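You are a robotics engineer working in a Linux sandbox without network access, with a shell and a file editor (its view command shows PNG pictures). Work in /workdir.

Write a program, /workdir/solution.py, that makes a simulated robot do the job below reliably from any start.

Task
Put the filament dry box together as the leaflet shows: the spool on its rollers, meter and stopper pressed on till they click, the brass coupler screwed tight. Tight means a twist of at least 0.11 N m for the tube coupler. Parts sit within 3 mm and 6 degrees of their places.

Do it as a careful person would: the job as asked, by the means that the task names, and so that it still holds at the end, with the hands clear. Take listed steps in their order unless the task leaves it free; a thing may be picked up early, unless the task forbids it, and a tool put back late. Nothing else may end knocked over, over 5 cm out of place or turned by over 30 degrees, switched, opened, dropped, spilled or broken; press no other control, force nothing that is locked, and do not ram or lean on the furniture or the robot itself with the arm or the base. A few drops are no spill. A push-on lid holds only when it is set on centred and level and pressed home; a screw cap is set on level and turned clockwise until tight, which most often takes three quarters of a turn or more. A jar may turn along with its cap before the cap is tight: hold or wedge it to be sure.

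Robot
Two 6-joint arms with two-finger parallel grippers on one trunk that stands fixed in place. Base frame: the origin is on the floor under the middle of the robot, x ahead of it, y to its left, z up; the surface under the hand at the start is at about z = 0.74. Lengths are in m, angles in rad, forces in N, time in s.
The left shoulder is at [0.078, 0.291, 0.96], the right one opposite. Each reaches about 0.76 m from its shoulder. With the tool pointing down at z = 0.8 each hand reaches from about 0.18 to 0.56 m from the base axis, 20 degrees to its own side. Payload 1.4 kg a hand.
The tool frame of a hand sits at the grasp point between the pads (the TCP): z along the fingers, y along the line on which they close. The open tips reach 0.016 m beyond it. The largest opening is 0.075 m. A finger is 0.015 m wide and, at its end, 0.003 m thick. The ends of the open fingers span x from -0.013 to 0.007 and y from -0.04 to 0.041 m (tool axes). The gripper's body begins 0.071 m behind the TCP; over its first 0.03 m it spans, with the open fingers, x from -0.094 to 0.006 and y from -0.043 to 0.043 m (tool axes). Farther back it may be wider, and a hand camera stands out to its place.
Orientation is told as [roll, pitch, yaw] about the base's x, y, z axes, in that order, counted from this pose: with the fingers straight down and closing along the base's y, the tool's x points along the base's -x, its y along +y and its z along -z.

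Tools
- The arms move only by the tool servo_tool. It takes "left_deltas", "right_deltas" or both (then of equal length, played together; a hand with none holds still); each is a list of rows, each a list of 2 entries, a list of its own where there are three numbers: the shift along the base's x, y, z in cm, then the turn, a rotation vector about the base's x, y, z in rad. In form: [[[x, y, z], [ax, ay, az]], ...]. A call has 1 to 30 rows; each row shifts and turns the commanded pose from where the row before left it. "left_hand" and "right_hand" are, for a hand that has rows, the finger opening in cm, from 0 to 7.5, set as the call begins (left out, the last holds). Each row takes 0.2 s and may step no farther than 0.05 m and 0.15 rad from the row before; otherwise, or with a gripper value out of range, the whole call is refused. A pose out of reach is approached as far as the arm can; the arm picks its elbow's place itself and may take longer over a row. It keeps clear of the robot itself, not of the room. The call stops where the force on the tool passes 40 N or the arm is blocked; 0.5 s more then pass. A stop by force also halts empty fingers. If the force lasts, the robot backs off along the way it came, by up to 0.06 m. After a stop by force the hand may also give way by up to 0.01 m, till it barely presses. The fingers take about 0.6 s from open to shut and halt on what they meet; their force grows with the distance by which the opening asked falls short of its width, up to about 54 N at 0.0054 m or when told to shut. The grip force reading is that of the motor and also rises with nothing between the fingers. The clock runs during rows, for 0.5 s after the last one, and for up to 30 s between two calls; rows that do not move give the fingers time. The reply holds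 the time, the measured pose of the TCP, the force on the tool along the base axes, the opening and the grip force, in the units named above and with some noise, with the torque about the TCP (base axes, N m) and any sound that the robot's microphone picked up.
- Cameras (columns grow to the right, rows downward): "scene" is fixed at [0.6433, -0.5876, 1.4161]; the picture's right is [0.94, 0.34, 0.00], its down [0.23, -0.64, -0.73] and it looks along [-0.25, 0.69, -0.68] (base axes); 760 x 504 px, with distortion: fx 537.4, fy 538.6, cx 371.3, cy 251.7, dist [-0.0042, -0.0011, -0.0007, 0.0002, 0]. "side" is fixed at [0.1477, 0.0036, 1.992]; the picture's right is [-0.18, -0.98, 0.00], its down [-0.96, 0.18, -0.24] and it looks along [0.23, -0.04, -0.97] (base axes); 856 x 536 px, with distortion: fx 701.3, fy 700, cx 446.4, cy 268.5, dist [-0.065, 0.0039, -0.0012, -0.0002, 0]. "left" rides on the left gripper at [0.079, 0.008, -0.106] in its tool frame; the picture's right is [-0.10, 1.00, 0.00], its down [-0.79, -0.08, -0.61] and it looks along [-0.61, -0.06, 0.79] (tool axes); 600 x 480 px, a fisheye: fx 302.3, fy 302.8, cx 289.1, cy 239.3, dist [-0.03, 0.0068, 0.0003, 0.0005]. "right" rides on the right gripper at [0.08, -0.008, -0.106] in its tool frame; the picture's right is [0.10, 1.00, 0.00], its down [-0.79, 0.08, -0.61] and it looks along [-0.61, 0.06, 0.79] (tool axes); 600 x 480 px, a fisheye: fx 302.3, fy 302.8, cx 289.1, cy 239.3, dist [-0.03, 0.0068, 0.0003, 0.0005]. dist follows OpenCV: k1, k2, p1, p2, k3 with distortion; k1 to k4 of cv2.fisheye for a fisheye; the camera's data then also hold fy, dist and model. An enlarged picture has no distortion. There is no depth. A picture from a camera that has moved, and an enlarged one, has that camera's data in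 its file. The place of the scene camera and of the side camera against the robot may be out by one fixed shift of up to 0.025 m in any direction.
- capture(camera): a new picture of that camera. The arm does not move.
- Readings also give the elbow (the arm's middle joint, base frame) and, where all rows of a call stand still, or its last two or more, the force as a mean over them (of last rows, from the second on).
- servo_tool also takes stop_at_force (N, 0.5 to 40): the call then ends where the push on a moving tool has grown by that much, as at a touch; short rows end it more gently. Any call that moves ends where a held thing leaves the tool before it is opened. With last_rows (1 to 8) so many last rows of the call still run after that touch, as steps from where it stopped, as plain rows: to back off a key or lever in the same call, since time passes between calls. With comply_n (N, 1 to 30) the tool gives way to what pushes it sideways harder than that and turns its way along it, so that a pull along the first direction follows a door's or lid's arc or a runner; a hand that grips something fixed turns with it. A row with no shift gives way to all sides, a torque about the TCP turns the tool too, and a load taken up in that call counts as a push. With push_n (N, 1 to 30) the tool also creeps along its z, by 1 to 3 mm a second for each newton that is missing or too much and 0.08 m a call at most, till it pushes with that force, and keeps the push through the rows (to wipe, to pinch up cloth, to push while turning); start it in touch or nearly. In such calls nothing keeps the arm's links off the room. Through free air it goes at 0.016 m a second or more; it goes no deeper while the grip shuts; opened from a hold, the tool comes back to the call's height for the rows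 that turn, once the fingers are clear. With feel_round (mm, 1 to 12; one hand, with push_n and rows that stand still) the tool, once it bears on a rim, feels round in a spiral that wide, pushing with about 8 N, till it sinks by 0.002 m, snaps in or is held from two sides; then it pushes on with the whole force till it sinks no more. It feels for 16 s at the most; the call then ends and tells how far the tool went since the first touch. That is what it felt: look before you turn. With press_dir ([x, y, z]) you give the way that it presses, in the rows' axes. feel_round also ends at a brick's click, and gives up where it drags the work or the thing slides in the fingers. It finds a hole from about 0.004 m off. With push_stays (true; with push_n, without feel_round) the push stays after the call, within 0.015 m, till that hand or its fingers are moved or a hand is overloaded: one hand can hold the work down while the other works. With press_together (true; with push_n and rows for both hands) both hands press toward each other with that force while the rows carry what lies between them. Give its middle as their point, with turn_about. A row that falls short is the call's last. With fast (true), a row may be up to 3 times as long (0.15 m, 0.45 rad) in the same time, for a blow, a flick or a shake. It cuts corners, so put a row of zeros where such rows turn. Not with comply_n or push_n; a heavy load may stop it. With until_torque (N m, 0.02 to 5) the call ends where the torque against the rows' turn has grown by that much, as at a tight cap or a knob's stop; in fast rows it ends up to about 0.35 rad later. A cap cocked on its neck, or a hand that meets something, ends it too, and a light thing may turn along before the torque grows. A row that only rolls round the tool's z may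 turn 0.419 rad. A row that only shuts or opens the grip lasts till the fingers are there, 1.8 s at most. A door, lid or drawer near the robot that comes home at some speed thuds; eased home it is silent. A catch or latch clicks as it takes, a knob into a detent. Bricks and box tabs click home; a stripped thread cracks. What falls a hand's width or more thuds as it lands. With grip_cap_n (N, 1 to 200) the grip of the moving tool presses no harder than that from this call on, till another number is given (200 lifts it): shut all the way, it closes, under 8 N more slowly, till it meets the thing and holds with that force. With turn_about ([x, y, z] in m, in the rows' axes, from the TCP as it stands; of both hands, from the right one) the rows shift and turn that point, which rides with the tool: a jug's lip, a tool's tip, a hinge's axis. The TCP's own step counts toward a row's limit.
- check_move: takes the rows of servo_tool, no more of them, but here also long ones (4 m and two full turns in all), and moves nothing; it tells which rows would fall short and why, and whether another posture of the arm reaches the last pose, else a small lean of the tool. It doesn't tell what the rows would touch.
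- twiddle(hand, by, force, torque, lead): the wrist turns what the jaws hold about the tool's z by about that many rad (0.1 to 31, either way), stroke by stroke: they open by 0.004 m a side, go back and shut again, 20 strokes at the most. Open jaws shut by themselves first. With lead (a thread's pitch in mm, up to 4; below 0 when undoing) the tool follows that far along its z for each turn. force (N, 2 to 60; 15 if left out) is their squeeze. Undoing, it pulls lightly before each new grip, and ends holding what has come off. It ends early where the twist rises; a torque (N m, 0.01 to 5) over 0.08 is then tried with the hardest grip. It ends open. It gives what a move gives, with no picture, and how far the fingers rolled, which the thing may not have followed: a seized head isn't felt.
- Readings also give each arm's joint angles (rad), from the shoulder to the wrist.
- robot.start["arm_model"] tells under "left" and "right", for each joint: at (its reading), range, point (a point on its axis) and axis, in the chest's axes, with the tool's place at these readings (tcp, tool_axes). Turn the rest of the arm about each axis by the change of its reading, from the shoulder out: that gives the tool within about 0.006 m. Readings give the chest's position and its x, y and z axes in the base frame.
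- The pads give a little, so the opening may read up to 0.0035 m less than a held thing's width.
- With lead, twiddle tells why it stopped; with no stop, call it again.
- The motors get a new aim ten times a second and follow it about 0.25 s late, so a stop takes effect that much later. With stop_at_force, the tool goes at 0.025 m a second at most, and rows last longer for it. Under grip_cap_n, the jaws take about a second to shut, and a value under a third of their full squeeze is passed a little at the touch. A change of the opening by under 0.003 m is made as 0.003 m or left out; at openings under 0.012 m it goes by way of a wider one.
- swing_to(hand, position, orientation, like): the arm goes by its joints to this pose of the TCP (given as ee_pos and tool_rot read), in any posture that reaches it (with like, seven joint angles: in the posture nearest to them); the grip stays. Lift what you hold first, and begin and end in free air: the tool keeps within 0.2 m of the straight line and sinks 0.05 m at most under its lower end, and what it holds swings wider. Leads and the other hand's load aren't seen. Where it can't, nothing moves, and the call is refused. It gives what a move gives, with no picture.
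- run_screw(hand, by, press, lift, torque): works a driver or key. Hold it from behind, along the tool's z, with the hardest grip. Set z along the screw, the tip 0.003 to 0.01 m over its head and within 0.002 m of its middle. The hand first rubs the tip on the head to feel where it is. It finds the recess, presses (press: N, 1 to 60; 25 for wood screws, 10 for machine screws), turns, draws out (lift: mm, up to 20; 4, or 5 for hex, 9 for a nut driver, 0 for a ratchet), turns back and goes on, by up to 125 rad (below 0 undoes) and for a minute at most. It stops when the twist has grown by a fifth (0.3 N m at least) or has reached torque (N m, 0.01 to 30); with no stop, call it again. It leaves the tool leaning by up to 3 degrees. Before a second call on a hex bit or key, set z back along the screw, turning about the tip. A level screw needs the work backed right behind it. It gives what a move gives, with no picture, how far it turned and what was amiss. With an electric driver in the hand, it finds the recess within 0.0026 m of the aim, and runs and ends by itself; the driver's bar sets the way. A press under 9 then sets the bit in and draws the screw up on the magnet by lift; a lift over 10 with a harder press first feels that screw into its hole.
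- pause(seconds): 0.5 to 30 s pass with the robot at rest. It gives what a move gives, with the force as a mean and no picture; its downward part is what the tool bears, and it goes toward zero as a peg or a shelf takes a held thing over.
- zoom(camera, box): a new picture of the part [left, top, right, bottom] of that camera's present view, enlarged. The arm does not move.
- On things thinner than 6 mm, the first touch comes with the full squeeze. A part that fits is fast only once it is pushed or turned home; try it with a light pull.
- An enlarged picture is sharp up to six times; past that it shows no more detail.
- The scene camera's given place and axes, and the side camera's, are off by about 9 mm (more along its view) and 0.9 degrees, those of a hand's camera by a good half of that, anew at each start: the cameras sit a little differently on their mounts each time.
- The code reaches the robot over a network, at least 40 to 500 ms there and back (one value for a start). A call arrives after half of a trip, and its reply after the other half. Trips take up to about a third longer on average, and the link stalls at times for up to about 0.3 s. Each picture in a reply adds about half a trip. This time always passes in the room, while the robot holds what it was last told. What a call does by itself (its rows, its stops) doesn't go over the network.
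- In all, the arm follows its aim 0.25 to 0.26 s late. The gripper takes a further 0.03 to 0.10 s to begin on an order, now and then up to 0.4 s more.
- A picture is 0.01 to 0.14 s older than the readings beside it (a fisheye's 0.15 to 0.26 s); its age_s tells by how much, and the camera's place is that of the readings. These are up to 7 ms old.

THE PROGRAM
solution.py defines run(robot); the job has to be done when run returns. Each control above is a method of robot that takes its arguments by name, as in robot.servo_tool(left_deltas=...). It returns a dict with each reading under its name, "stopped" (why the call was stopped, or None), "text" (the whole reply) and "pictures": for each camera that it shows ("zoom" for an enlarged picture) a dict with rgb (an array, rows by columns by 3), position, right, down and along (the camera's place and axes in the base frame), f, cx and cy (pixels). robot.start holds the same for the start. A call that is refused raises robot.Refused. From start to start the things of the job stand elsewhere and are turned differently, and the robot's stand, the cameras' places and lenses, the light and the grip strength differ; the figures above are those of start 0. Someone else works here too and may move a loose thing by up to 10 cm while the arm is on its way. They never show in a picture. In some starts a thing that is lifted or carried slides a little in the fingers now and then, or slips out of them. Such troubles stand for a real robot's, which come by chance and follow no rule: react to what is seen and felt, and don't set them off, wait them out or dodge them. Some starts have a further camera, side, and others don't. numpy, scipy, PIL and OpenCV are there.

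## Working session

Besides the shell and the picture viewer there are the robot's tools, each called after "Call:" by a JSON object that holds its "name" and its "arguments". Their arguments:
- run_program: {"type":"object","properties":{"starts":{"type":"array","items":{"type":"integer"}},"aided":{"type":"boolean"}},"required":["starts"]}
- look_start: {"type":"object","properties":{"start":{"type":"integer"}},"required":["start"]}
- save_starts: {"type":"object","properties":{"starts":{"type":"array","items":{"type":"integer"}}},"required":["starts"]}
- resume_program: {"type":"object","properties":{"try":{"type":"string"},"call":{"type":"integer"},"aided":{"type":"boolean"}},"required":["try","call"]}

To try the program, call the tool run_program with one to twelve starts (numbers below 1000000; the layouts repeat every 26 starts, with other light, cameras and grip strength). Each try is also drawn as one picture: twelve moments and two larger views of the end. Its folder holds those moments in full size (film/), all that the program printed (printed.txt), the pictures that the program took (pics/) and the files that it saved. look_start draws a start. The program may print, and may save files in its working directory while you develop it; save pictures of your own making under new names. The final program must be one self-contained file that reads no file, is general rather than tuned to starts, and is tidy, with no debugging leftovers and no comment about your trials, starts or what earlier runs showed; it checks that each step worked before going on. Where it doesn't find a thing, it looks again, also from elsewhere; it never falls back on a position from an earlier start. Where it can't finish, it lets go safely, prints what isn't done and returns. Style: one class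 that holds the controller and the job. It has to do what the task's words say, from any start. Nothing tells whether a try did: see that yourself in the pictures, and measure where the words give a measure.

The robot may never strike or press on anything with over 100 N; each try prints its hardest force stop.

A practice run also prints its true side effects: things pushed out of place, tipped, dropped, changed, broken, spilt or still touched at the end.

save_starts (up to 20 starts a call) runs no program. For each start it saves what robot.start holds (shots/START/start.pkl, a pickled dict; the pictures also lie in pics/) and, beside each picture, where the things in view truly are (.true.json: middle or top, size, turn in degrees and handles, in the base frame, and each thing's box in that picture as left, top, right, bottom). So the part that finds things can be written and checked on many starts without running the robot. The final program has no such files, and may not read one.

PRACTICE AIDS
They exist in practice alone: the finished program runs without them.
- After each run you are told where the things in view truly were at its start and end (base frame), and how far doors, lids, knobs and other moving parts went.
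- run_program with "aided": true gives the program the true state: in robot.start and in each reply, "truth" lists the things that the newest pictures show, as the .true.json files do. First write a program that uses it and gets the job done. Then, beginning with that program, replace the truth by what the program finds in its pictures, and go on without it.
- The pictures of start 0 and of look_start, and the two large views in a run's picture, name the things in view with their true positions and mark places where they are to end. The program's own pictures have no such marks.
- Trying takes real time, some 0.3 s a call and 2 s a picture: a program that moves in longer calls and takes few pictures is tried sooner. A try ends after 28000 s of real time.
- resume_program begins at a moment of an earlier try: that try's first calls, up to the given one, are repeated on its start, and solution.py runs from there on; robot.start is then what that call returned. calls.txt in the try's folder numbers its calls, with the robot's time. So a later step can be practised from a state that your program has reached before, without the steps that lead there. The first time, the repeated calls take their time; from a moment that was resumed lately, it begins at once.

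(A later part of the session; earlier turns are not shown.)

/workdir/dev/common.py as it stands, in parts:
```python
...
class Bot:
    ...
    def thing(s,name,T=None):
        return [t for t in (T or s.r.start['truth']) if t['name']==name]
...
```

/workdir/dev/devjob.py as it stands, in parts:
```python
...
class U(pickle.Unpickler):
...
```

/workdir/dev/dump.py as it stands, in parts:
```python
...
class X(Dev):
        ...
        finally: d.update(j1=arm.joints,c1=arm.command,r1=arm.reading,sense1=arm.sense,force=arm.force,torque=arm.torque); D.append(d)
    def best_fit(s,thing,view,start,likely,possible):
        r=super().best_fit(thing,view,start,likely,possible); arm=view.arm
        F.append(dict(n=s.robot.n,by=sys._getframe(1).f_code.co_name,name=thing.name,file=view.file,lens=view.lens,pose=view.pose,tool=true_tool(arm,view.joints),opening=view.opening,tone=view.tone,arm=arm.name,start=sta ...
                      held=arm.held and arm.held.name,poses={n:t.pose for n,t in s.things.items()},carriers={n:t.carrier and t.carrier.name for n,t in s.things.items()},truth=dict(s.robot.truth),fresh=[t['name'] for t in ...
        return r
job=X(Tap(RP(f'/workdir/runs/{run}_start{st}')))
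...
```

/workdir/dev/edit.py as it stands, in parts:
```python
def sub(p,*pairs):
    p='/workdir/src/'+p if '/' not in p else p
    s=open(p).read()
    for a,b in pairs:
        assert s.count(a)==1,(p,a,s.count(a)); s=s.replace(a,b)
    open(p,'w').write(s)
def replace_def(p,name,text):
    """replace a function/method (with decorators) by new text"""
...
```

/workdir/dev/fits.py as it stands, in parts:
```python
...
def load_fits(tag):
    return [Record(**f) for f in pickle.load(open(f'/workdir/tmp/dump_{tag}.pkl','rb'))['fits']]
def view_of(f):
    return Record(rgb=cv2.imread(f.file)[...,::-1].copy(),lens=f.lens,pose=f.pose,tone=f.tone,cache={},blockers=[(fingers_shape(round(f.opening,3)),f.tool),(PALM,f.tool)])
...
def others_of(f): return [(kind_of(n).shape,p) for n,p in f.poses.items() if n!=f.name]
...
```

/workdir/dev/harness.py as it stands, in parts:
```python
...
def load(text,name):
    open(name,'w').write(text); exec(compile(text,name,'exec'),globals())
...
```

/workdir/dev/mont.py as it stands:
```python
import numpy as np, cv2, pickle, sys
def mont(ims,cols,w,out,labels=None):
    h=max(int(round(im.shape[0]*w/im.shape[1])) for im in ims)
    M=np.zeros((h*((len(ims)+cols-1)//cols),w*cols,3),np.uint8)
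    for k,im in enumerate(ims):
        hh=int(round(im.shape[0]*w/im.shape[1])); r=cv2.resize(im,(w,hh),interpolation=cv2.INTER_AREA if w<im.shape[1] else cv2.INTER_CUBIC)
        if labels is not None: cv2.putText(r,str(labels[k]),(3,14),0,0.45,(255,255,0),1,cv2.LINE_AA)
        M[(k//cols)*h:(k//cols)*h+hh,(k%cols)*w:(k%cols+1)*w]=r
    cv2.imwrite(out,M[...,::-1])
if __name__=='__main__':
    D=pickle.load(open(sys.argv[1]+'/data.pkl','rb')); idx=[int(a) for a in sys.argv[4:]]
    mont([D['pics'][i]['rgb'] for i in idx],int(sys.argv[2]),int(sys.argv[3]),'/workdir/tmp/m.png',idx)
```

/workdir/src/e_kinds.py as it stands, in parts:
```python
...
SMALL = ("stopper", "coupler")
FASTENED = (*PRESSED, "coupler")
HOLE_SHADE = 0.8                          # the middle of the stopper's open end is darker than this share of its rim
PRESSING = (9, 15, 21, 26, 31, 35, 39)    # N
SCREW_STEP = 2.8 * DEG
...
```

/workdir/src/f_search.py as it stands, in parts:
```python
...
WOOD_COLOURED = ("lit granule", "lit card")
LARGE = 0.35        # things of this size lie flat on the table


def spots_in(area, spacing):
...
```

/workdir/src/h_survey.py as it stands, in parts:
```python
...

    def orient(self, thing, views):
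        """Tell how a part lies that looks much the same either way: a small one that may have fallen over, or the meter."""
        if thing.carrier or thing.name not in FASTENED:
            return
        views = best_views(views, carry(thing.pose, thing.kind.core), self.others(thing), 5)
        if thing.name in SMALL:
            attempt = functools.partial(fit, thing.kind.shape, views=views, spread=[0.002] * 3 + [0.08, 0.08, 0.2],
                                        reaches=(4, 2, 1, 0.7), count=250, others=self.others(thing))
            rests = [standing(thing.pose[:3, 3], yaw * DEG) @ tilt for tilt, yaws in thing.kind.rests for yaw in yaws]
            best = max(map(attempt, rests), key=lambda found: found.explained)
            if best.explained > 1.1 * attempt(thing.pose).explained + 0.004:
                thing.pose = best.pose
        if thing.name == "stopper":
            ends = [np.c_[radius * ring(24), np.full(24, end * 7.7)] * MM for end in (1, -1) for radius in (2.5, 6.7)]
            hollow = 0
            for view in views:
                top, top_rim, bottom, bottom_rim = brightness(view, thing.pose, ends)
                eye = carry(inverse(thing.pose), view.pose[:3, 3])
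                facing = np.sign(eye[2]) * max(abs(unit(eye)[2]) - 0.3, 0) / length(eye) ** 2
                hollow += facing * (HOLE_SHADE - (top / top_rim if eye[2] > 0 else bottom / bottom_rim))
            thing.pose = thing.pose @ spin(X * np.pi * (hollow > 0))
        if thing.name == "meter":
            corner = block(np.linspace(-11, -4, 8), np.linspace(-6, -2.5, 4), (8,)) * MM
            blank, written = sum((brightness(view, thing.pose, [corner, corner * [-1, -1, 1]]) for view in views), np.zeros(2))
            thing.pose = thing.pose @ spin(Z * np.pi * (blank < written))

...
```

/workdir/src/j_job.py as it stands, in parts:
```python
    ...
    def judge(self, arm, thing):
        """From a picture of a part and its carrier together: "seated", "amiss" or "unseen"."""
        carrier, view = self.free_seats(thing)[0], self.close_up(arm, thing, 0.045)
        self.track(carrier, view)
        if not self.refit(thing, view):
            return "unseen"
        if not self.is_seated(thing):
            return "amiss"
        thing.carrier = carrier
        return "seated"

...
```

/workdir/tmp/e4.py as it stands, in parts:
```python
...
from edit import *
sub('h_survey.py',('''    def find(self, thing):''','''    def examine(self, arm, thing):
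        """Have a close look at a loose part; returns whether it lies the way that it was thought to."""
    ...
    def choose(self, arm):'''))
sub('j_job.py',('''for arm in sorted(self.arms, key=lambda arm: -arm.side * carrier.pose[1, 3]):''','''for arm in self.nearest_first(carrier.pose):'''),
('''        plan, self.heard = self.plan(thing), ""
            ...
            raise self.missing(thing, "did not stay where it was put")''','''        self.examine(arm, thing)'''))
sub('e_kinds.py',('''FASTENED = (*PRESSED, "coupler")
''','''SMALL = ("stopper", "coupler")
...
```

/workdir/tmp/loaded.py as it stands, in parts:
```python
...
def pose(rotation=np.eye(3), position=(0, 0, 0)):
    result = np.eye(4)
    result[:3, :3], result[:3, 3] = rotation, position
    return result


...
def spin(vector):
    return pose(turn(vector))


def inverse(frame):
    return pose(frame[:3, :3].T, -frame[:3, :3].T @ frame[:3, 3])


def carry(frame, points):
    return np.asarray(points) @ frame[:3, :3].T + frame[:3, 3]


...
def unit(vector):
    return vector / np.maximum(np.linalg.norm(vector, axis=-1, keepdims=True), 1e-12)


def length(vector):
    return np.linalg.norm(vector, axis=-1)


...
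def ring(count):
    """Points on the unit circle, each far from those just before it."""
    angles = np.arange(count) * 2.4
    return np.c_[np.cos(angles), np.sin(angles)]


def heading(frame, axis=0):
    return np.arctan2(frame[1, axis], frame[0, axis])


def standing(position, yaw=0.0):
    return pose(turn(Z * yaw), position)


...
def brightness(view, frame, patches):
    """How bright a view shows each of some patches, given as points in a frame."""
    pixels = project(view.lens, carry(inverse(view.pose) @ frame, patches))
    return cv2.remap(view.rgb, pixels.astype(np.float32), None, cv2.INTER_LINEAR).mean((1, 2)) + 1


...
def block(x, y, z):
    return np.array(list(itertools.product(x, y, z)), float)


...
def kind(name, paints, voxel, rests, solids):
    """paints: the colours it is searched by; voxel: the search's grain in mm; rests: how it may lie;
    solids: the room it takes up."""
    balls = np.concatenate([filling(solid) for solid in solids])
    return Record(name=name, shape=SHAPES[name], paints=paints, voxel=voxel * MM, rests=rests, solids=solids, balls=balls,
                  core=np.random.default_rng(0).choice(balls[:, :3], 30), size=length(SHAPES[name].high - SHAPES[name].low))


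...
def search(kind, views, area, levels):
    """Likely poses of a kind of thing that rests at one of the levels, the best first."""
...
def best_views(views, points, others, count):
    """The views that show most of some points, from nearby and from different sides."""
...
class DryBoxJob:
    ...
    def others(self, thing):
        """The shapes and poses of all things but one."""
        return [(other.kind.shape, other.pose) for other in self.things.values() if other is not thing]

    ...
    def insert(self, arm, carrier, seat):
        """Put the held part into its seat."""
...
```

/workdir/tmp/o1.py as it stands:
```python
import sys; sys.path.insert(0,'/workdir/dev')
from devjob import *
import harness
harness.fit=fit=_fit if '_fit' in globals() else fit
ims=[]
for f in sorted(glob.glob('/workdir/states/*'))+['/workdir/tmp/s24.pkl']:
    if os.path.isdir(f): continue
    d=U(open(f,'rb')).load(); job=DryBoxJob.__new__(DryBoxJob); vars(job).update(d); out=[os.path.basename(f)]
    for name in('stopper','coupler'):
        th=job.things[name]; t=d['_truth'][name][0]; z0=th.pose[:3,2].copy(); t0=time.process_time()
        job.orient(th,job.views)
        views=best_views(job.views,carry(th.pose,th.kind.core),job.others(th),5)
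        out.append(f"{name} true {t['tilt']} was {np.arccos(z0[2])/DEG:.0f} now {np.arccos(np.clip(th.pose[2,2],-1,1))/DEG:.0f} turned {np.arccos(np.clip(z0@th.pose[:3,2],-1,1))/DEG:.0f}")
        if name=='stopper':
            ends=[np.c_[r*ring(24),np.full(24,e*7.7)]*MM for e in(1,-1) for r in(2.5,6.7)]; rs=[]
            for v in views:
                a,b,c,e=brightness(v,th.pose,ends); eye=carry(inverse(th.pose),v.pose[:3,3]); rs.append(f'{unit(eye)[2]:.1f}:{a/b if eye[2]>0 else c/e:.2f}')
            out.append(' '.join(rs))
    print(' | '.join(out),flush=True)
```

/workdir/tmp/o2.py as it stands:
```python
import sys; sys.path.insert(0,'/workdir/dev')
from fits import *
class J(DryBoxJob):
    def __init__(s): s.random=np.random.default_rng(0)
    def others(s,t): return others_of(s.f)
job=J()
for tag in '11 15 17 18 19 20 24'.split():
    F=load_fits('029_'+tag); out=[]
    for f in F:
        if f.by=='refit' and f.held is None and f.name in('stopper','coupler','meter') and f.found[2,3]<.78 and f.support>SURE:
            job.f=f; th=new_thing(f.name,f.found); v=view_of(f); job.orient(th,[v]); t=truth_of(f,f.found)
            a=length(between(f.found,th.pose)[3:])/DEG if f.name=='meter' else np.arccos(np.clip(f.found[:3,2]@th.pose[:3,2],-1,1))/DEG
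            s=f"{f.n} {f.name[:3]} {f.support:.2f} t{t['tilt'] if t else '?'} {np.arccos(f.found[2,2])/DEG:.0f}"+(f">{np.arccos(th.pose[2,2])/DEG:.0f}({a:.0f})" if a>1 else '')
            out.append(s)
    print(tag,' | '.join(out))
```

```bash
cd /workdir; grep -A16 "TAKE meter" runs/030_start20/log.txt | cut -c1-260; echo; sed -n '/TAKE stopper/,/doesn.t take/p' runs/030_start5/log.txt | head -75 | cut -c1-150
```

```text
[383 871s] TAKE meter right cost 3.53 width 41 tilt 21 to board
[386 882s]   refit meter sup 0.85 seen 0.88 moved [ -0.3  -0.9  -1.7 -43.8  32.6 -22.4]
[387 884s]   settle [1.  0.9 0.9] -> [ 1.   0.9  0.9  3.7 -2.3 -9.2] 0 steps
[389 885s]   refit meter sup 0.63 seen 0.92 moved [ 0.   0.2  0.3 19.  24.1 -6. ]
[391 888s]   settle [-0.3  1.8 -1.2] -> [ 1.2 -0.3 -0.3 11.2  9.8  7.4] 2 steps
[394 892s]   hold open 40.0 sup 0.61 seen 0.78 moved [-0.   0.2 -0.4  7.  -6.4  5. ]
[395 897s]   !! ['heard: thud', 'stopped in row 12 (right hand): the held thing left the tool.']
Trying again: the meter slipped out of the fingers.
[396 898s] FIND meter [ 563.4 -333.8 1088.5]
    cand meter 1 levels 0s []
    cand meter 19 levels 3s [(8, 19, [526, -432, 882]), (8, 18, [554, -464, 869]), (5, 16, [542, -428, 894])]
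    cand meter 1 levels 1s []
    cand meter 19 levels 4s [(2, 15, [399, -187, 900]), (3, 14, [531, -462, 847]), (2, 14, [390, -181, 919])]
    cand meter 1 levels 3s [(10, 21, [231, -159, 753]), (8, 21, [231, -186, 753]), (10, 19, [231, -71, 750])]
    cand meter 19 levels 10s [(12, 24, [151, 408, 826]), (8, 21, [162, 392, 841]), (8, 21, [231, -186, 753])]
Trying again: the meter was not found.
[439 1000s] FIND meter [ 563.4 -333.8 1088.5]

[282 535s] TAKE stopper left cost 0.70 width 17 tilt 30 to hood
[285 546s]   refit stopper sup 0.71 seen 0.68 moved [ -1.8   1.8   4.6   8.6 -15.9   0.2]
[289 552s]   settle [ 7.  -1.2  5. ] -> [-1.2  0.2 -0.3  4.  15.5  4. ] 3 steps
[291 554s]   refit stopper sup 0.54 seen 0.67 moved [-0.8  1.5 -1.5 -1.8 -0.3  0.7]
[291 554s]   settle [-0.   0.9  0.9] -> [-0.   0.9  0.9 -3.4 -7.  -0.2] 0 steps
[294 558s]   hold open 16.0 sup 0.70 seen 0.45 moved [ 0.2 -0.2 -0.3  1.9 -2.1 -2.6]
[297 567s]   hold open 16.0 sup 0.43 seen 0.45 moved [-0.1 -0.   0.1  1.   2.5 -1.3]
[298 567s]   refit hood sup 0.35 seen 0.13 moved [-1.1  2.8 -3.7  0.5 -0.6 -0.4]
[300 571s]   hold open 16.0 sup 0.36 seen 0.40 moved [ -0.2   0.   -0.   -1.3 -37.6   1.8]
[301 571s]   refit hood sup 0.35 seen 0.11 moved [ 1.2 -1.   3.1 -1.1 -2.1  0.5]
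[306 580s]   settle [3.7 0.8 3.3] -> [  0.2  -0.2  -0.3  21.2  47.4 -24.1] 5 steps
[307 580s]   hold open 16.0 sup 0.45 seen 0.41 moved [-0.1 -0.   0.1 -0.5 -2.3  0.8]
[308 580s]   refit hood sup 0.38 seen 0.11 moved [ 0.4  0.2  0.   0.2 -2.2 -1.5]
[313 590s]   settle [ 0.1  0.  -0.1] -> [ 0.4 -0.8 -0.3 15.9 48.7  2.3] 5 steps
[314 590s]   hold open 16.0 sup 0.42 seen 0.40 moved [ 0.   0.  -0.  -0.2 -0.9  0.2]
[315 590s]   refit hood sup 0.34 seen 0.11 moved [ 0.  -0.1 -0.3 -0.9 -0.8  0.6]
[320 599s]   settle [ 0.3 -0.8 -0.6] -> [-1.2  0.8  0.9 18.8 50.8 10.5] 5 steps
[321 599s]   hold open 16.0 sup 0.40 seen 0.40 moved [-0.   0.   0.  -0.7  0.5  0.6]
[322 599s]   refit hood sup 0.33 seen 0.12 moved [-0.6  0.  -1.6  0.8  1.3  0. ]
[327 608s]   settle [-1.4  0.6 -0.8] -> [-0.2  0.1 -0.3 15.3 33.3 -0.7] 5 steps
[328 608s]   hold open 16.0 sup 0.43 seen 0.42 moved [ 0.  -0.  -0.  -0.5 -0.4  0.8]
[329 608s]   refit hood sup 0.37 seen 0.11 moved [-0.1  0.  -0.   0.3 -0.2 -0.4]
[329 608s]   settle [-0.3  0.1 -0.4] -> [-0.3  0.1 -0.4 14.9 33.6 -0.6] 0 steps
[330 613s]   dip: off [0.6 0.1 7.5] rim 8.2
[332 616s]   lower: off [ 1.8 -1.3  6.7] F [-4.5  2.5  2.3] 2 steps
[333 616s]   hold open 16.0 sup 0.43 seen 0.37 moved [-0.   0.   0.   0.6  5.3 -0.7]
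[334 616s]   refit hood sup 0.39 seen 0.11 moved [-0.5 -0.3 -0.9 -0.2  2.3  0.4]
[334 616s]   entered False [2.3 7.7] 0.5deg [([48.4, -22.5, 166.5], 133.0, 0)]
[336 621s]   hold open 16.0 sup 0.32 seen 0.44 moved [-0.   0.   0.   0.8  1.  -1.2]
[337 621s]   refit hood sup 0.37 seen 0.11 moved [ 0.7  0.8  1.5  0.5 -0.7 -0.2]
[339 627s]   settle [ 2.7 -0.8  0.2] -> [-0.4  0.2  1.  -9.2 -6.6 20.4] 2 steps
[340 627s]   hold open 16.0 sup 0.41 seen 0.44 moved [ 0.1  0.  -0.1  1.1 -0.7 -1.3]
[341 627s]   refit hood sup 0.39 seen 0.11 moved [-0.5 -0.3 -0.7  0.8  0.5 -0.5]
[342 631s]   settle [-0.7 -0.3  0.2] -> [-0.5  0.4 -1.4  0.5 -9.8  4.4] 1 steps
[343 631s]   hold open 16.0 sup 0.43 seen 0.44 moved [ 0.   0.  -0.   0.1  0.4 -0.1]
[344 631s]   refit hood sup 0.37 seen 0.12 moved [-0.1  0.1 -0.1  0.9  1.1 -0.4]
[344 631s]   settle [-0.3  0.3 -1.6] -> [-0.3  0.3 -1.6  1.4 -9.   4. ] 0 steps
[345 636s]   dip: off [ 0.8 -0.4  7.8] rim 8.2
[346 637s]   lower: off [ 1.3 -0.7  9.1] F [ 3.7 -2.3  4.7] 1 steps
[347 637s]   hold open 16.0 sup 0.40 seen 0.40 moved [-0.1 -0.   0.  -1.1 -5.8  1.2]
[348 637s]   refit hood sup 0.38 seen 0.11 moved [ 0.9 -0.4  1.2 -1.3 -1.5 -1.2]
[348 637s]   entered False [0.8 7.8] 1.3deg [([45.4, -21.9, 166.5], 132.0, 1)]
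[350 642s]   hold open 16.0 sup 0.43 seen 0.45 moved [ 0.1  0.  -0.1  0.3  0.9 -0.5]
[351 642s]   refit hood sup 0.35 seen 0.13 moved [-0.4  0.2 -0.8  0.7  2.3  2. ]
[354 649s]   settle [ 2.2  1.  -6.7] -> [ -0.4  -0.2   1.2 -16.   -4.8  -0.6] 3 steps
[355 649s]   hold open 16.0 sup 0.40 seen 0.43 moved [-0.  -0.   0.1  0.1  0.7 -0.1]
[356 649s]   refit hood sup 0.39 seen 0.11 moved [ 0.1  0.4 -0.4  0.1  0.2 -1. ]
[356 649s]   settle [-0.3  0.1  0.8] -> [ -0.3   0.1   0.8 -16.1  -5.3  -1.6] 0 steps
[357 653s]   dip: off [ 1.6 -1.1  8.1] rim 8.2
[359 657s]   lower: off [ 1.2 -1.1  7.6] F [-5.1  3.1  0.3] 2 steps
[360 657s]   hold open 16.0 sup 0.40 seen 0.38 moved [-0.1 -0.   0.  -0.4 -2.9  0.5]
[361 657s]   refit hood sup 0.39 seen 0.11 moved [-0.2 -0.1 -0.3  0.3 -2.   0.4]
[361 657s]   entered False [2.  7.8] 1.0deg [([47.4, -22.3, 166.5], 133.0, 1)]
[363 661s]   hold open 16.0 sup 0.41 seen 0.44 moved [ 0.1  0.  -0.1  0.6 -0.3 -0.8]
[364 661s]   refit hood sup 0.35 seen 0.13 moved [ 0.3 -0.1  0.4 -0.4  0.2 -0.3]
[369 670s]   settle [ 0.8 -2.2 -6.3] -> [ -0.9   0.5   0.4   6.6 -13.3  -1.6] 5 steps
[370 670s]   hold open 16.0 sup 0.41 seen 0.45 moved [ 0.   0.  -0.  -0.1 -0.2  0.1]
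[371 670s]   refit hood sup 0.39 seen 0.11 moved [-0.2  0.2 -0.2  0.   1.2  0.6]
[374 677s]   settle [-0.8  0.7  0.2] -> [  0.4  -0.5   0.   -1.5 -22.1   0. ] 3 steps
[375 677s]   hold open 16.0 sup 0.42 seen 0.45 moved [-0.   0.   0.  -0.4  1.3  0.3]
[376 677s]   refit hood sup 0.39 seen 0.11 moved [ 0.1 -0.1 -0.1 -0.1 -1.  -0.9]
[377 681s]   settle [ 0.3 -0.7 -0.1] -> [ -0.   -0.4  -0.3   1.  -23.   -7.9] 1 steps
[378 681s]   hold open 16.0 sup 0.42 seen 0.45 moved [ 0.   0.  -0.   0.3 -0.6 -0.3]
[379 681s]   refit hood sup 0.39 seen 0.11 moved [ 0.2 -0.1  0.1 -0.2 -1.1  0.6]
[379 681s]   settle [ 0.  -0.4 -0.2] -> [  0.   -0.4  -0.2   1.4 -23.7  -7.4] 0 steps
[380 685s]   dip: off [ 0.8 -0.  11.3] rim 8.2
[383 690s]   lower: off [ 0.6 -0.3  6.4] F [-1.9  0.3  8.6] 3 steps
[384 690s]   hold open 16.0 sup 0.38 seen 0.35 moved [-0.1 -0.  -0.1 -1.1  5.6  1.2]
[385 690s]   refit hood sup 0.38 seen 0.11 moved [ 0.1 -0.3 -1.2  1.1  0.6 -1.5]
[385 690s]   entered False [0.5 7.7] 0.6deg [([46.6, -21.2, 166.5], 134.0, 0)]
Trying again: the hood doesn't take the stopper.
[412 754s] TAKE stopper left cost 0.76 width 17 tilt 29 to hood
[416 771s]   refit stopper sup 0.66 seen 0.68 moved [-0.4  0.3 -1.1  8.8 -6.4 -0.7]
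[419 776s]   settle [ 2.  -0.4  2. ] -> [-0.4 -0.1  1.3 -4.   0.4  5.3] 2 steps
[421 778s]   refit stopper sup 0.45 seen 0.67 moved [  0.1   1.2  -0.9 -10.6  -5.1  -3. ]
```

```bash
cd /workdir; cat dev/ov.py; grep -h "entered" runs/030_start5/log.txt | tail -19 | cut -c1-100; python3 - <<'EOF'
import sys; sys.path.insert(0,'/workdir/dev')
from mont import mont
import cv2,glob,numpy as np
fs=[glob.glob(f'/workdir/runs/030_start5/o_{n:04d}_*')[0] for n in (343,344,347,348,384,385)]
ims=[cv2.resize(cv2.imread(f),(520,520)) for f in fs]
cv2.imwrite('/workdir/tmp/m.png',np.vstack([np.hstack(ims[0::2]),np.hstack(ims[1::2])]))
EOF
```

```text
"""montage of overlay shots: ov.py run first last [cols] [w]"""
import sys,glob,os; from mont import *
fs=[f for f in sorted(glob.glob(sys.argv[1]+'/o_*.jpg')) if int(sys.argv[2])<=int(os.path.basename(f)[2:6])<=int(sys.argv[3])]
mont([cv2.imread(f)[...,::-1] for f in fs],int(sys.argv[4]) if len(sys.argv)>4 else 5,int(sys.argv[5]) if len(sys.argv)>5 else 300,'/workdir/tmp/m.png',[os.path.basename(f)[2:-4] for f in fs])
[385 690s]   entered False [0.5 7.7] 0.6deg [([46.6, -21.2, 166.5], 134.0, 0)]
[386 694s]   entered False [ 1.2 17.6] 0.2deg [([44.5, -21.7, 174.5], 133.0, 0)]
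[442 811s]   entered False [2.  7.5] 0.6deg [([47.2, -23.3, 166.5], 54.0, 0)]
[453 828s]   entered False [1.1 7.6] 0.8deg [([46.2, -23.1, 166.5], 54.0, 0)]
[464 844s]   entered False [1.2 7.6] 0.8deg [([45.4, -21.9, 166.5], 54.0, 0)]
[483 872s]   entered False [1.8 7.5] 0.9deg [([46.2, -23.1, 166.5], 54.0, 0)]
[484 876s]   entered False [ 0.3 19.8] 0.2deg [([45.4, -21.9, 177.5], 54.0, 1)]
[535 975s]   entered False [0.7 8.2] 1.0deg [([45.0, -23.9, 166.5], -8.0, 2)]
[547 993s]   entered False [0.2 8.2] 1.2deg [([45.2, -22.9, 166.5], -8.0, 1)]
[568 1022s]   entered False [0.2 8.2] 0.9deg [([45.2, -22.9, 166.5], -9.0, 1)]
[585 1046s]   entered False [0.5 8.4] 1.6deg [([45.4, -23.1, 166.5], -8.0, 1)]
[586 1050s]   entered False [ 2.1 15.5] 0.3deg [([43.5, -22.7, 174.5], -8.0, 1)]
[639 1164s]   entered False [4.1 7.8] 1.6deg [([49.8, -20.8, 166.5], -138.0, 1)]
[653 1181s]   entered False [3.7 7.8] 1.2deg [([48.8, -20.6, 166.5], -138.0, 1)]
[670 1205s]   entered False [4.2 7.8] 1.6deg [([50.0, -19.8, 166.5], -138.0, 1)]
[682 1220s]   entered False [3.8 7.8] 1.3deg [([49.0, -19.6, 166.5], -138.0, 1)]
[683 1225s]   entered False [ 1.5 11.1] 0.8deg [([44.5, -21.7, 169.5], -138.0, 1)]
[735 1328s]   entered False [0.7 7.2] 0.5deg [([47.0, -19.2, 166.5], -79.0, 1)]
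[775 1376s]   entered False [13.5 10. ] 3.8deg [([54.0, -24.8, 166.5], -79.0, 3)]
```

View /workdir/tmp/m.png

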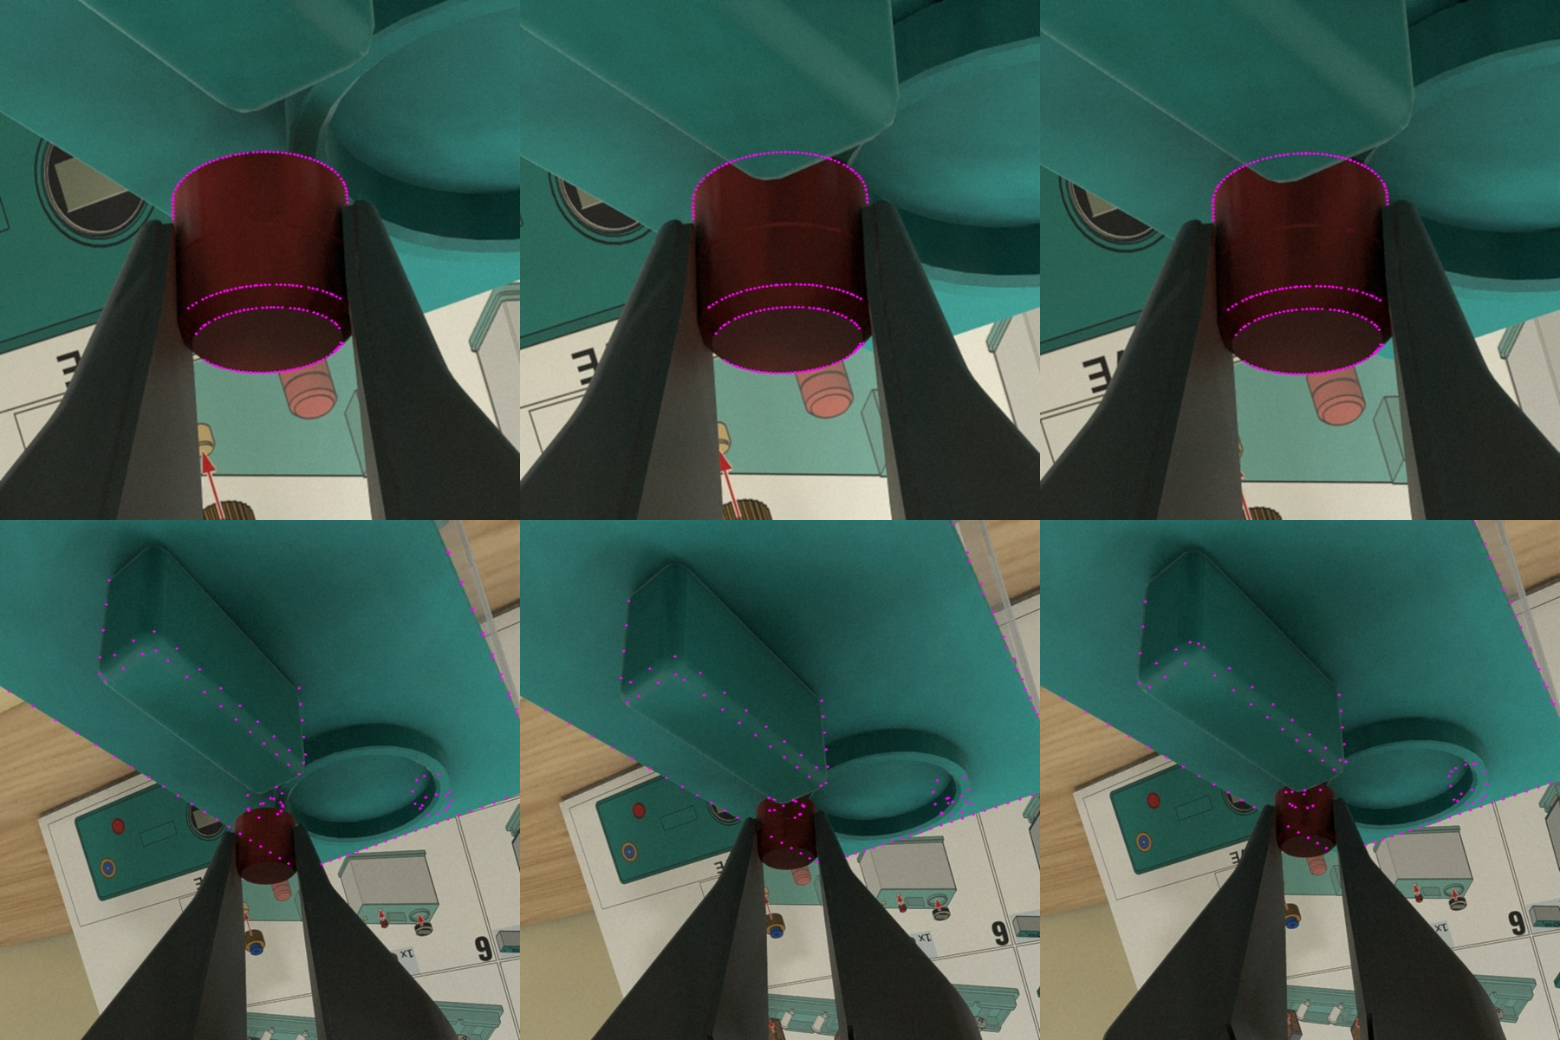

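```bash
cd /workdir; grep "cand hood" runs/030_start5/log.txt | head -3 | cut -c1-170; SRC=bak/src_030; sed -i 's/    def best_fit(s,thing,view,start,likely,possible):/    def best_fit(s,thing,view,start,likely,possible,*a):/; s/r=super().best_fit(thing,view,start,likely,possible);/r=super().best_fit(thing,view,start,likely,possible,*a);/' dev/dump.py; (SRC=bak/src_030 python3 dev/dump.py 030 19 > tmp/d19.out 2>&1 &); cat > tmp/o3.py <<'EOF'
import sys; sys.path.insert(0,'/workdir/dev')
from fits import *
def both(p,views,others):
    return [fit(SHAPES['hood'],p@spin(Z*a),views,[.003]*3+[.03]*3,(6,3,2,1),1200,others=others).explained*1000 for a in(0,np.pi)]
out=[]
for f in sorted(glob.glob('/workdir/states/*.pkl'))+['/workdir/runs/030_start5/state_survey.pkl']:
    d=U(open(f,'rb')).load(); job=DryBoxJob.__new__(DryBoxJob); vars(job).update(d); th=job.things['hood']; t=d['_truth']['hood'][0]
    v=best_views(job.views,carry(th.pose,th.kind.core),job.others(th),5); a,b=both(th.pose,v,job.others(th))
    out.append(f"{os.path.basename(f)[:-4]} {(heading(th.pose)/DEG-t['yaw']+90)%360-90:.0f} {a:.0f}/{b:.0f}")
print(' | '.join(out))
for tag in '11 15 17 18 19 20 24'.split():
    F=load_fits('029_'+tag); out=[]
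    for f in F:
        if f.by=='refit' and f.held is None and f.name=='hood' and f.support>SURE and len(out)<6:
            a,b=both(f.found,[view_of(f)],others_of(f)); out.append(f"{f.n}{'s' if f.carriers['hood'] else ''} {a:.0f}/{b:.0f}")
    print(tag,' | '.join(out))
EOF
python3 tmp/o3.py
```

```text
    cand hood 1 levels 3s [(3, 33, [403, -3, 738]), (4, 33, [412, 6, 744]), (3, 29, [414, -18, 730])]
    cand hood 1 levels 3s [(38, 86, [408, 237, 745]), (37, 84, [405, 228, 748]), (5, 42, [411, 238, 747])]
    cand hood 1 levels 3s [(8, 29, [452, 0, 735]), (7, 29, [398, 37, 759]), (5, 28, [420, 34, 742])]
0 -1 1749/1434 | 1 1 1415/1096 | 10 -1 1702/1511 | 11 -1 826/694 | 12 -0 1600/1400 | 13 1 1474/1155 | 14 -0 1408/1070 | 15 0 1466/1312 | 16 0 1338/1200 | 17 -1 1454/1169 | 18 2 1241/1013 | 19 -0 1545/1263 | 2 -1 1474/1311 | 20 -1 1252/1033 | 21 -0 1664/1461 | 22 2 1727/1378 | 23 -2 1457/1050 | 24 1 2025/1519 | 3 2 1334/1117 | 4 -0 1566/1346 | 5 1 1546/1301 | 6 -0 1783/1511 | 7 1 1869/1288 | 8 0 1664/1269 | 9 1 1552/1357 | state_survey 181 1074/1297
11 273 593/509 | 278 338/271 | 315 456/355 | 318 474/361
15 288 666/551 | 292 561/484 | 350 555/446 | 383s 154/110 | 385s 202/130 | 398s 218/127
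17 297 599/512 | 302 569/493 | 336 426/335 | 361s 173/177 | 363s 299/251 | 374s 233/191
18 283 341/263 | 286 330/252 | 324 339/270 | 366s 123/102 | 368s 163/137 | 381s 154/134
19 922 302/246 | 926 297/224 | 964 323/267 | 967 238/145 | 1072s 300/240 | 1159s 554/433
20 262 598/507 | 268 328/240 | 306 467/369 | 469s 343/275 | 565s 453/353
24 275 677/586 | 281 394/298 | 321 371/291 | 324 299/223 | 329 460/348 | 438s 364/319
```

```bash
cd /workdir; python3 - <<'EOF'
import sys; sys.path.insert(0,'/workdir/dev')
from edit import *
replace_def('h_survey.py','orient','''
    def orient(self, thing, views):
        """Tell how a part lies that looks much the same in several ways."""
        if thing.name not in ("hood", *FASTENED) or thing.carrier and thing.name != "hood":
            return
        views = best_views(views, carry(thing.pose, thing.kind.core), self.others(thing), 5)
        attempt = functools.partial(fit, thing.kind.shape, views=views, spread=np.repeat([0.002, 0.002 / thing.kind.size], 3),
                                    reaches=(5, 3, 2, 1), count=int(150 + 4000 * thing.kind.size), others=self.others(thing))
        if thing.name in SMALL:
            rests = [standing(thing.pose[:3, 3], yaw * DEG) @ tilt for tilt, yaws in thing.kind.rests for yaw in yaws]
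            best = max(map(attempt, rests), key=lambda found: found.explained)
            if best.explained > 1.1 * attempt(thing.pose).explained + 0.004:
                thing.pose = best.pose
        if thing.name == "stopper":
            thing.pose = thing.pose @ spin(X * np.pi * is_upside_down(thing.pose, views))
        elif thing.name == "meter":
            thing.pose = thing.pose @ spin(Z * np.pi * reads_upside_down(thing.pose, views))
        elif thing.name == "hood" and not any(other.carrier is thing for other in self.things.values()):
            if attempt(thing.pose @ spin(Z * np.pi)).explained > 1.06 * attempt(thing.pose).explained:
                thing.pose = thing.pose @ spin(Z * np.pi)
''')
open('/workdir/src/f_search.py','a').write('''

def is_upside_down(stopper, views):
    """Whether views show the stopper's hole at the end that a pose has as its top."""
    ends = [np.c_[radius * ring(24), np.full(24, end * 7.7)] * MM for end in (1, -1) for radius in (2.5, 6.7)]
    evidence = 0
    for view in views:
        top, top_rim, bottom, bottom_rim = brightness(view, stopper, ends)
        eye = carry(inverse(stopper), view.pose[:3, 3])
        facing = np.sign(eye[2]) * max(abs(unit(eye)[2]) - 0.3, 0) / length(eye) ** 2
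        evidence += facing * (HOLE_SHADE - (top / top_rim if eye[2] > 0 else bottom / bottom_rim))
    return evidence > 0


def reads_upside_down(meter, views):
    """Whether views show the blank corner of the meter's display opposite to where a pose has it."""
    corner = block(np.linspace(-11, -4, 8), np.linspace(-6, -2.5, 4), (8,)) * MM
    blank, written = sum((brightness(view, meter, [corner, corner * [-1, -1, 1]]) for view in views), np.zeros(2))
    return blank < written
''')
sub('e_kinds.py',('''HOLE_SHADE = 0.8                          # the middle of the stopper's open end is darker than this share of its rim
''',''))
sub('f_search.py',('''LARGE = 0.35        # things of this size lie flat on the table
''','''LARGE = 0.35        # things of this size lie flat on the table
HOLE_SHADE = 0.8    # the middle of the stopper's open end is darker than this share of its rim
'''))
sub('j_job.py',('''            return "unseen"
''','''            return "unseen"
        if thing.name == "hood":
            self.orient(thing, [view])
'''))
EOF
python3 tmp/o2.py | cut -c1-420 | tail -3;  python3 tmp/o1.py | cut -d'|' -f1,2,4 | grep -v "turned 0 .*turned 0"; sed -n '/^\[387 .*TAKE meter/,/doesn.t take/p' runs/030_start19/log.txt | grep -E "dip|lower|entered|TAKE" | cut -c1-150;  sed -n '/^\[519 .*TAKE meter/,/PRESS/p' runs/030_start19/log.txt | grep -E "dip|lower|entered|TAKE" | cut -c1-150
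```

```text
19 970 sto 0.32 t0 95>0(95) | 973 sto 0.31 t0 96>1(96) | 991 sto 0.56 t180 0>180(180) | 995 sto 0.59 t180 1>179(180) | 1061 sto 0.64 t180 3>177(180) | 1075 sto 0.59 t180 3>177(180) | 1079 sto 0.55 t180 3>177(180) | 1148 sto 0.49 t180 2>178(180) | 1162 sto 0.62 t180 3>177(180) | 1166 sto 0.54 t180 3>177(180)
20 308 sto 0.44 t90 96>84(180) | 312 sto 0.47 t90 96>84(180) | 554 sto 0.43 t180 2>178(180) | 567 sto 0.61 t180 3>177(180) | 572 sto 0.48 t180 3>177(180)
24 45 met 0.71 t0 0 | 49 met 0.73 t0 0 | 61 met 0.75 t0 1 | 334 sto 0.79 t0 0 | 339 sto 0.46 t0 0 | 426 sto 0.84 t0 1 | 440 sto 0.77 t0 1 | 444 sto 0.57 t0 1 | 485 met 0.71 t0 1 | 488 met 0.70 t0 0 | 530 cou 0.65 t19 19 | 534 cou 0.56 t19 19
16.pkl | stopper true 90 was 89 now 91 turned 180 | coupler true 0 was 1 now 1 turned 0
20.pkl | stopper true 90 was 96 now 84 turned 180 | coupler true 0 was 1 now 1 turned 0
8.pkl | stopper true 90 was 95 now 85 turned 180 | coupler true 0 was 1 now 1 turned 0
[387 683s] TAKE meter right cost 0.55 width 41 tilt 10 to hood
[411 718s]   dip: off [-0.8 -0.3  4.2] rim 6.3
[412 719s]   lower: off [-1.  -0.2  3.9] F [0.5 2.1 6. ] 1 steps
[414 719s]   entered False [0.9 4.1] 0.2deg [([64.8, -0.7, 166.5], 180.0, 2)]
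[457 769s]   dip: off [ 1.1 -0.1  5.5] rim 6.3
[459 772s]   lower: off [0.5 0.1 3.6] F [2.6 2.4 9.9] 2 steps
[461 772s]   entered False [0.4 3.9] 1.3deg [([64.0, 0.5, 165.5], 180.0, 3)]
[474 790s]   dip: off [ 0.9 -0.5  5.1] rim 6.3
[476 793s]   lower: off [ 0.5 -0.6  3.7] F [0.6 1.9 7.1] 2 steps
[478 793s]   entered False [0.5 4.2] 0.6deg [([65.0, 0.3, 166.5], 180.0, 2)]
[492 810s]   dip: off [ 1.2 -0.4  6.7] rim 6.3
[494 813s]   lower: off [ 0.2 -0.7  3.9] F [-2.6 -2.3  0.4] 2 steps
[496 813s]   entered False [0.5 4.1] 1.2deg [([65.0, 0.3, 166.5], 180.0, 3)]
[519 858s] TAKE meter right cost 0.63 width 41 tilt 10 to hood
[540 895s]   dip: off [-0.9 -0.2  5.8] rim 6.3
[542 898s]   lower: off [ 0.7 -0.2  0. ] F [3.2 1.1 8.4] 2 steps
[544 898s]   entered True [1.6 0.5] 0.3deg [([61.8, 0.0, 160.5], 180.0, 2)]
```

```bash
cd /workdir; sed -n '/^\[387 .*TAKE meter/,/entered/p' runs/030_start19/log.txt | grep -vE "settle" | cut -c1-120; python3 - <<'EOF'
import cv2,glob,numpy as np
fs=[sorted(glob.glob(f'/workdir/runs/030_start19/o_*hold*'),key=lambda f:abs(int(f.split('/o_')[1][:4])-n))[0] for n in (398,413,543)]
fs+=[sorted(glob.glob(f'/workdir/runs/030_start19/o_*hood*'),key=lambda f:abs(int(f.split('/o_')[1][:4])-n))[0] for n in (402,414,544)]
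ims=[cv2.resize(cv2.imread(f),(480,480)) for f in fs]; print([f[-18:] for f in fs])
cv2.imwrite('/workdir/tmp/m.png',np.vstack([np.hstack(ims[:3]),np.hstack(ims[3:])]))
EOF
```

```text
[387 683s] TAKE meter right cost 0.55 width 41 tilt 10 to hood
[389 687s]   refit meter sup 0.68 seen 0.87 moved [-0.1  0.6 -1.1 -3.  -2.6  7.7]
[393 691s]   refit meter sup 0.68 seen 0.93 moved [-0.5  0.1 -0.6  0.8  0.5  5.4]
[397 697s]   hold open 40.0 sup 0.73 seen 0.75 moved [-0.8  0.1  0.7 -1.  -5.   2.3]
[400 707s]   hold open 40.0 sup 0.62 seen 0.75 moved [-0.3  0.1  0.6 -0.4 -2.2  0.3]
[401 707s]   refit hood sup 0.50 seen 0.26 moved [-0.2  0.9 -2.4  5.9 -0.7 -2.4]
[403 709s]   hold open 40.0 sup 0.61 seen 0.69 moved [ -1.    0.1   1.4   2.3 -14.9   3.5]
[404 709s]   refit hood sup 0.48 seen 0.23 moved [ 0.1 -0.3 -0.2  0.1 -0.6  0.8]
[409 714s]   hold open 40.0 sup 0.57 seen 0.75 moved [-0.2  0.1  0.2 -0.6 -2.7  0.4]
[410 714s]   refit hood sup 0.48 seen 0.22 moved [ 0.3  0.2  0.1  0.1 -0.5  0.9]
[411 718s]   dip: off [-0.8 -0.3  4.2] rim 6.3
[412 719s]   lower: off [-1.  -0.2  3.9] F [0.5 2.1 6. ] 1 steps
[413 719s]   hold open 40.0 sup 0.65 seen 0.62 moved [-0.2  0.   0.2  0.1 -0.8  0.6]
[414 719s]   refit hood sup 0.48 seen 0.22 moved [-0.2  0.1 -0.5 -1.   0.1 -1. ]
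[414 719s]   entered False [0.9 4.1] 0.2deg [([64.8, -0.7, 166.5], 180.0, 2)]
['19/o_0397_hold.jpg', '19/o_0413_hold.jpg', '19/o_0543_hold.jpg', '19/o_0401_hood.jpg', '19/o_0414_hood.jpg', '19/o_0544_hood.jpg']
```

View /workdir/tmp/m.png

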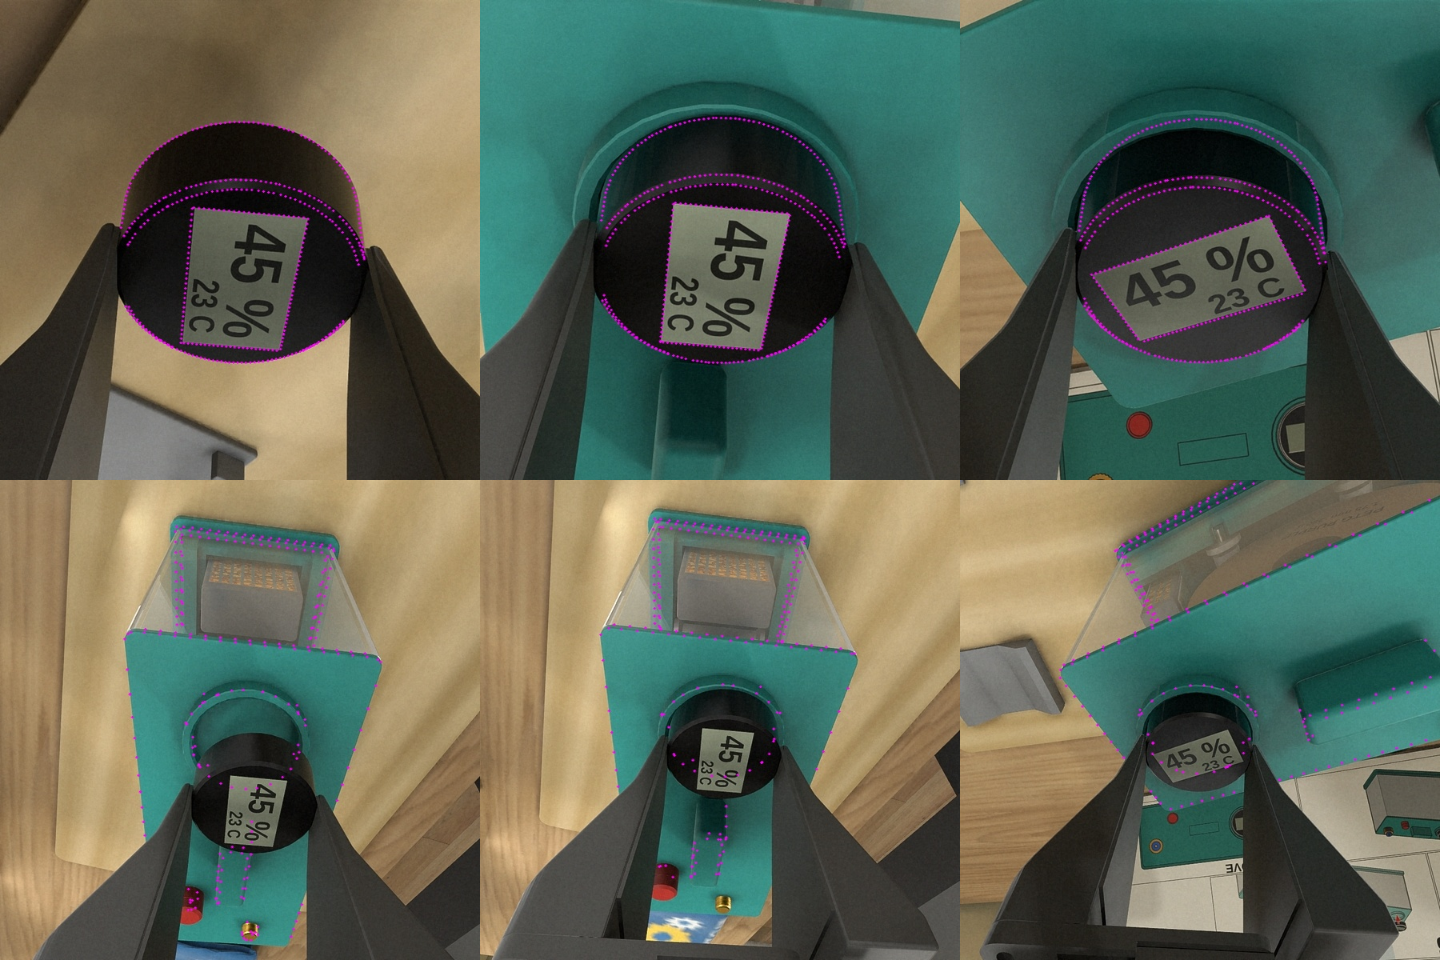

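```bash
cd /workdir; cat > dev/ins.py <<'EOF'
"""insertions of a run: believed vs true"""
import sys,re,glob,numpy as np
SEAT=dict(roller=22.5,cartridge=37.5,spool=79.5,hood=91.5,stopper=158.5,meter=159.5,coupler=160.5)
R={}
for d in sorted(glob.glob(f'/workdir/runs/{sys.argv[1]}_start*')):
    st=d.split('start')[1]; name=None
    for l in open(d+'/log.txt'):
        if m:=re.search(r'TAKE (\w+)',l): name=m[1]; drift=np.zeros(3); k=0; off=None
        if m:=re.search(r'hold open.*moved \[(.*?)\]',l): drift+=[float(x) for x in m[1].split()][:3]
        if m:=re.search(r'lower: off \[(.*?)\]',l): off=[float(x) for x in m[1].split()]
        if (m:=re.search(r'entered (\w+) \[(.*?)\] \S+ (.*)',l)) and off:
            T=eval(m[3]); z=max((t[0][2] for t in T if abs(t[0][1])<50 and abs(t[0][0])<110),default=np.nan); k+=1
            if k==1: R.setdefault(name,[]).append(f"{st}{'+' if m[1]=='True' else 'X'} {off[2]-z+SEAT[name]:.1f} d({drift[0]:.1f},{drift[2]:.1f})")
            else: R[name][-1]+='+' if m[1]=='True' else 'X'
            off=None
for n,v in R.items(): print(n,' | '.join(v))
EOF
python3 dev/ins.py 030
```

```text
roller 11+ -1.9 d(0.7,-0.7) | 11+ -0.2 d(-0.4,-0.0) | 19X -0.3 d(0.2,0.2)+ | 19+ -1.3 d(0.3,-0.3) | 20+ -1.7 d(0.3,1.4) | 20+ -1.5 d(0.0,0.1) | 24X -0.4 d(0.2,0.1)+ | 24+ -1.2 d(0.2,1.9) | 25+ -2.4 d(0.1,-0.4) | 25+ -2.1 d(0.3,-0.4) | 5+ -0.1 d(-0.1,-0.2) | 5+ -1.2 d(0.6,0.2) | 7+ -0.3 d(0.4,-0.2) | 7+ -1.7 d(0.4,1.6)
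cartridge 11+ -1.5 d(0.4,-0.7) | 11+ -0.8 d(-0.3,-0.5) | 19+ 0.8 d(2.6,-0.6) | 19+ -0.7 d(0.3,-0.1) | 20+ 0.7 d(0.4,11.7) | 20+ 0.9 d(0.7,-1.5) | 24+ 0.8 d(-0.7,-0.2) | 24+ 0.5 d(5.9,12.6) | 25+ -0.9 d(0.5,-1.0) | 25+ -1.0 d(0.6,-0.9) | 5+ 0.2 d(6.2,19.2) | 5+ -1.2 d(0.0,0.2) | 7+ 0.3 d(-0.1,-0.3) | 7+ -0.6 d(0.3,-0.7)
spool 11X 2.7 d(0.0,-0.9)+ | 19+ -0.3 d(0.2,-0.8) | 20+ -1.7 d(0.4,0.2) | 24+ 1.0 d(-0.3,-0.1) | 25+ -1.9 d(0.3,-0.2) | 5+ 0.5 d(-0.1,0.1) | 7+ 0.7 d(0.3,0.3)
hood 11+ -2.5 d(-0.3,0.5) | 19+ -1.4 d(2.2,7.8) | 20+ -1.2 d(-1.3,0.5) | 24X 1.7 d(0.6,-0.7)+ | 25+ -1.2 d(-0.4,0.6) | 5+ -2.8 d(-7.0,8.4) | 7+ -0.5 d(-0.1,0.1)
stopper 11+ 1.1 d(-1.0,-0.0) | 19+ 0.3 d(-0.2,1.4) | 20+ -1.8 d(0.8,-0.7) | 24+ -1.2 d(0.2,0.1) | 25+ -0.6 d(-0.2,0.4) | 5X -1.3 d(-0.2,-0.1)XXX | 5X -0.9 d(-0.1,0.4)XXX | 5X -2.7 d(-0.8,0.0)XXX | 5X -2.1 d(-0.1,-0.1)XXX | 5X -2.1 d(-0.3,0.6) | 7+ -0.6 d(0.3,-0.4)
meter 11+ -1.6 d(0.2,-0.4) | 19X -3.1 d(-2.5,3.1)XXX | 19+ -1.0 d(-0.2,0.8) | 24+ -1.3 d(-0.6,0.9) | 25+ -1.8 d(-1.9,0.4) | 7+ -1.0 d(-0.6,0.0)
coupler 11+ -4.0 d(-1.7,-0.1) | 19+ -1.8 d(-0.5,0.5) | 24X -1.2 d(-0.9,0.1)+ | 25+ -0.6 d(-0.8,0.4) | 7+ 0.0 d(0.0,0.0)
```

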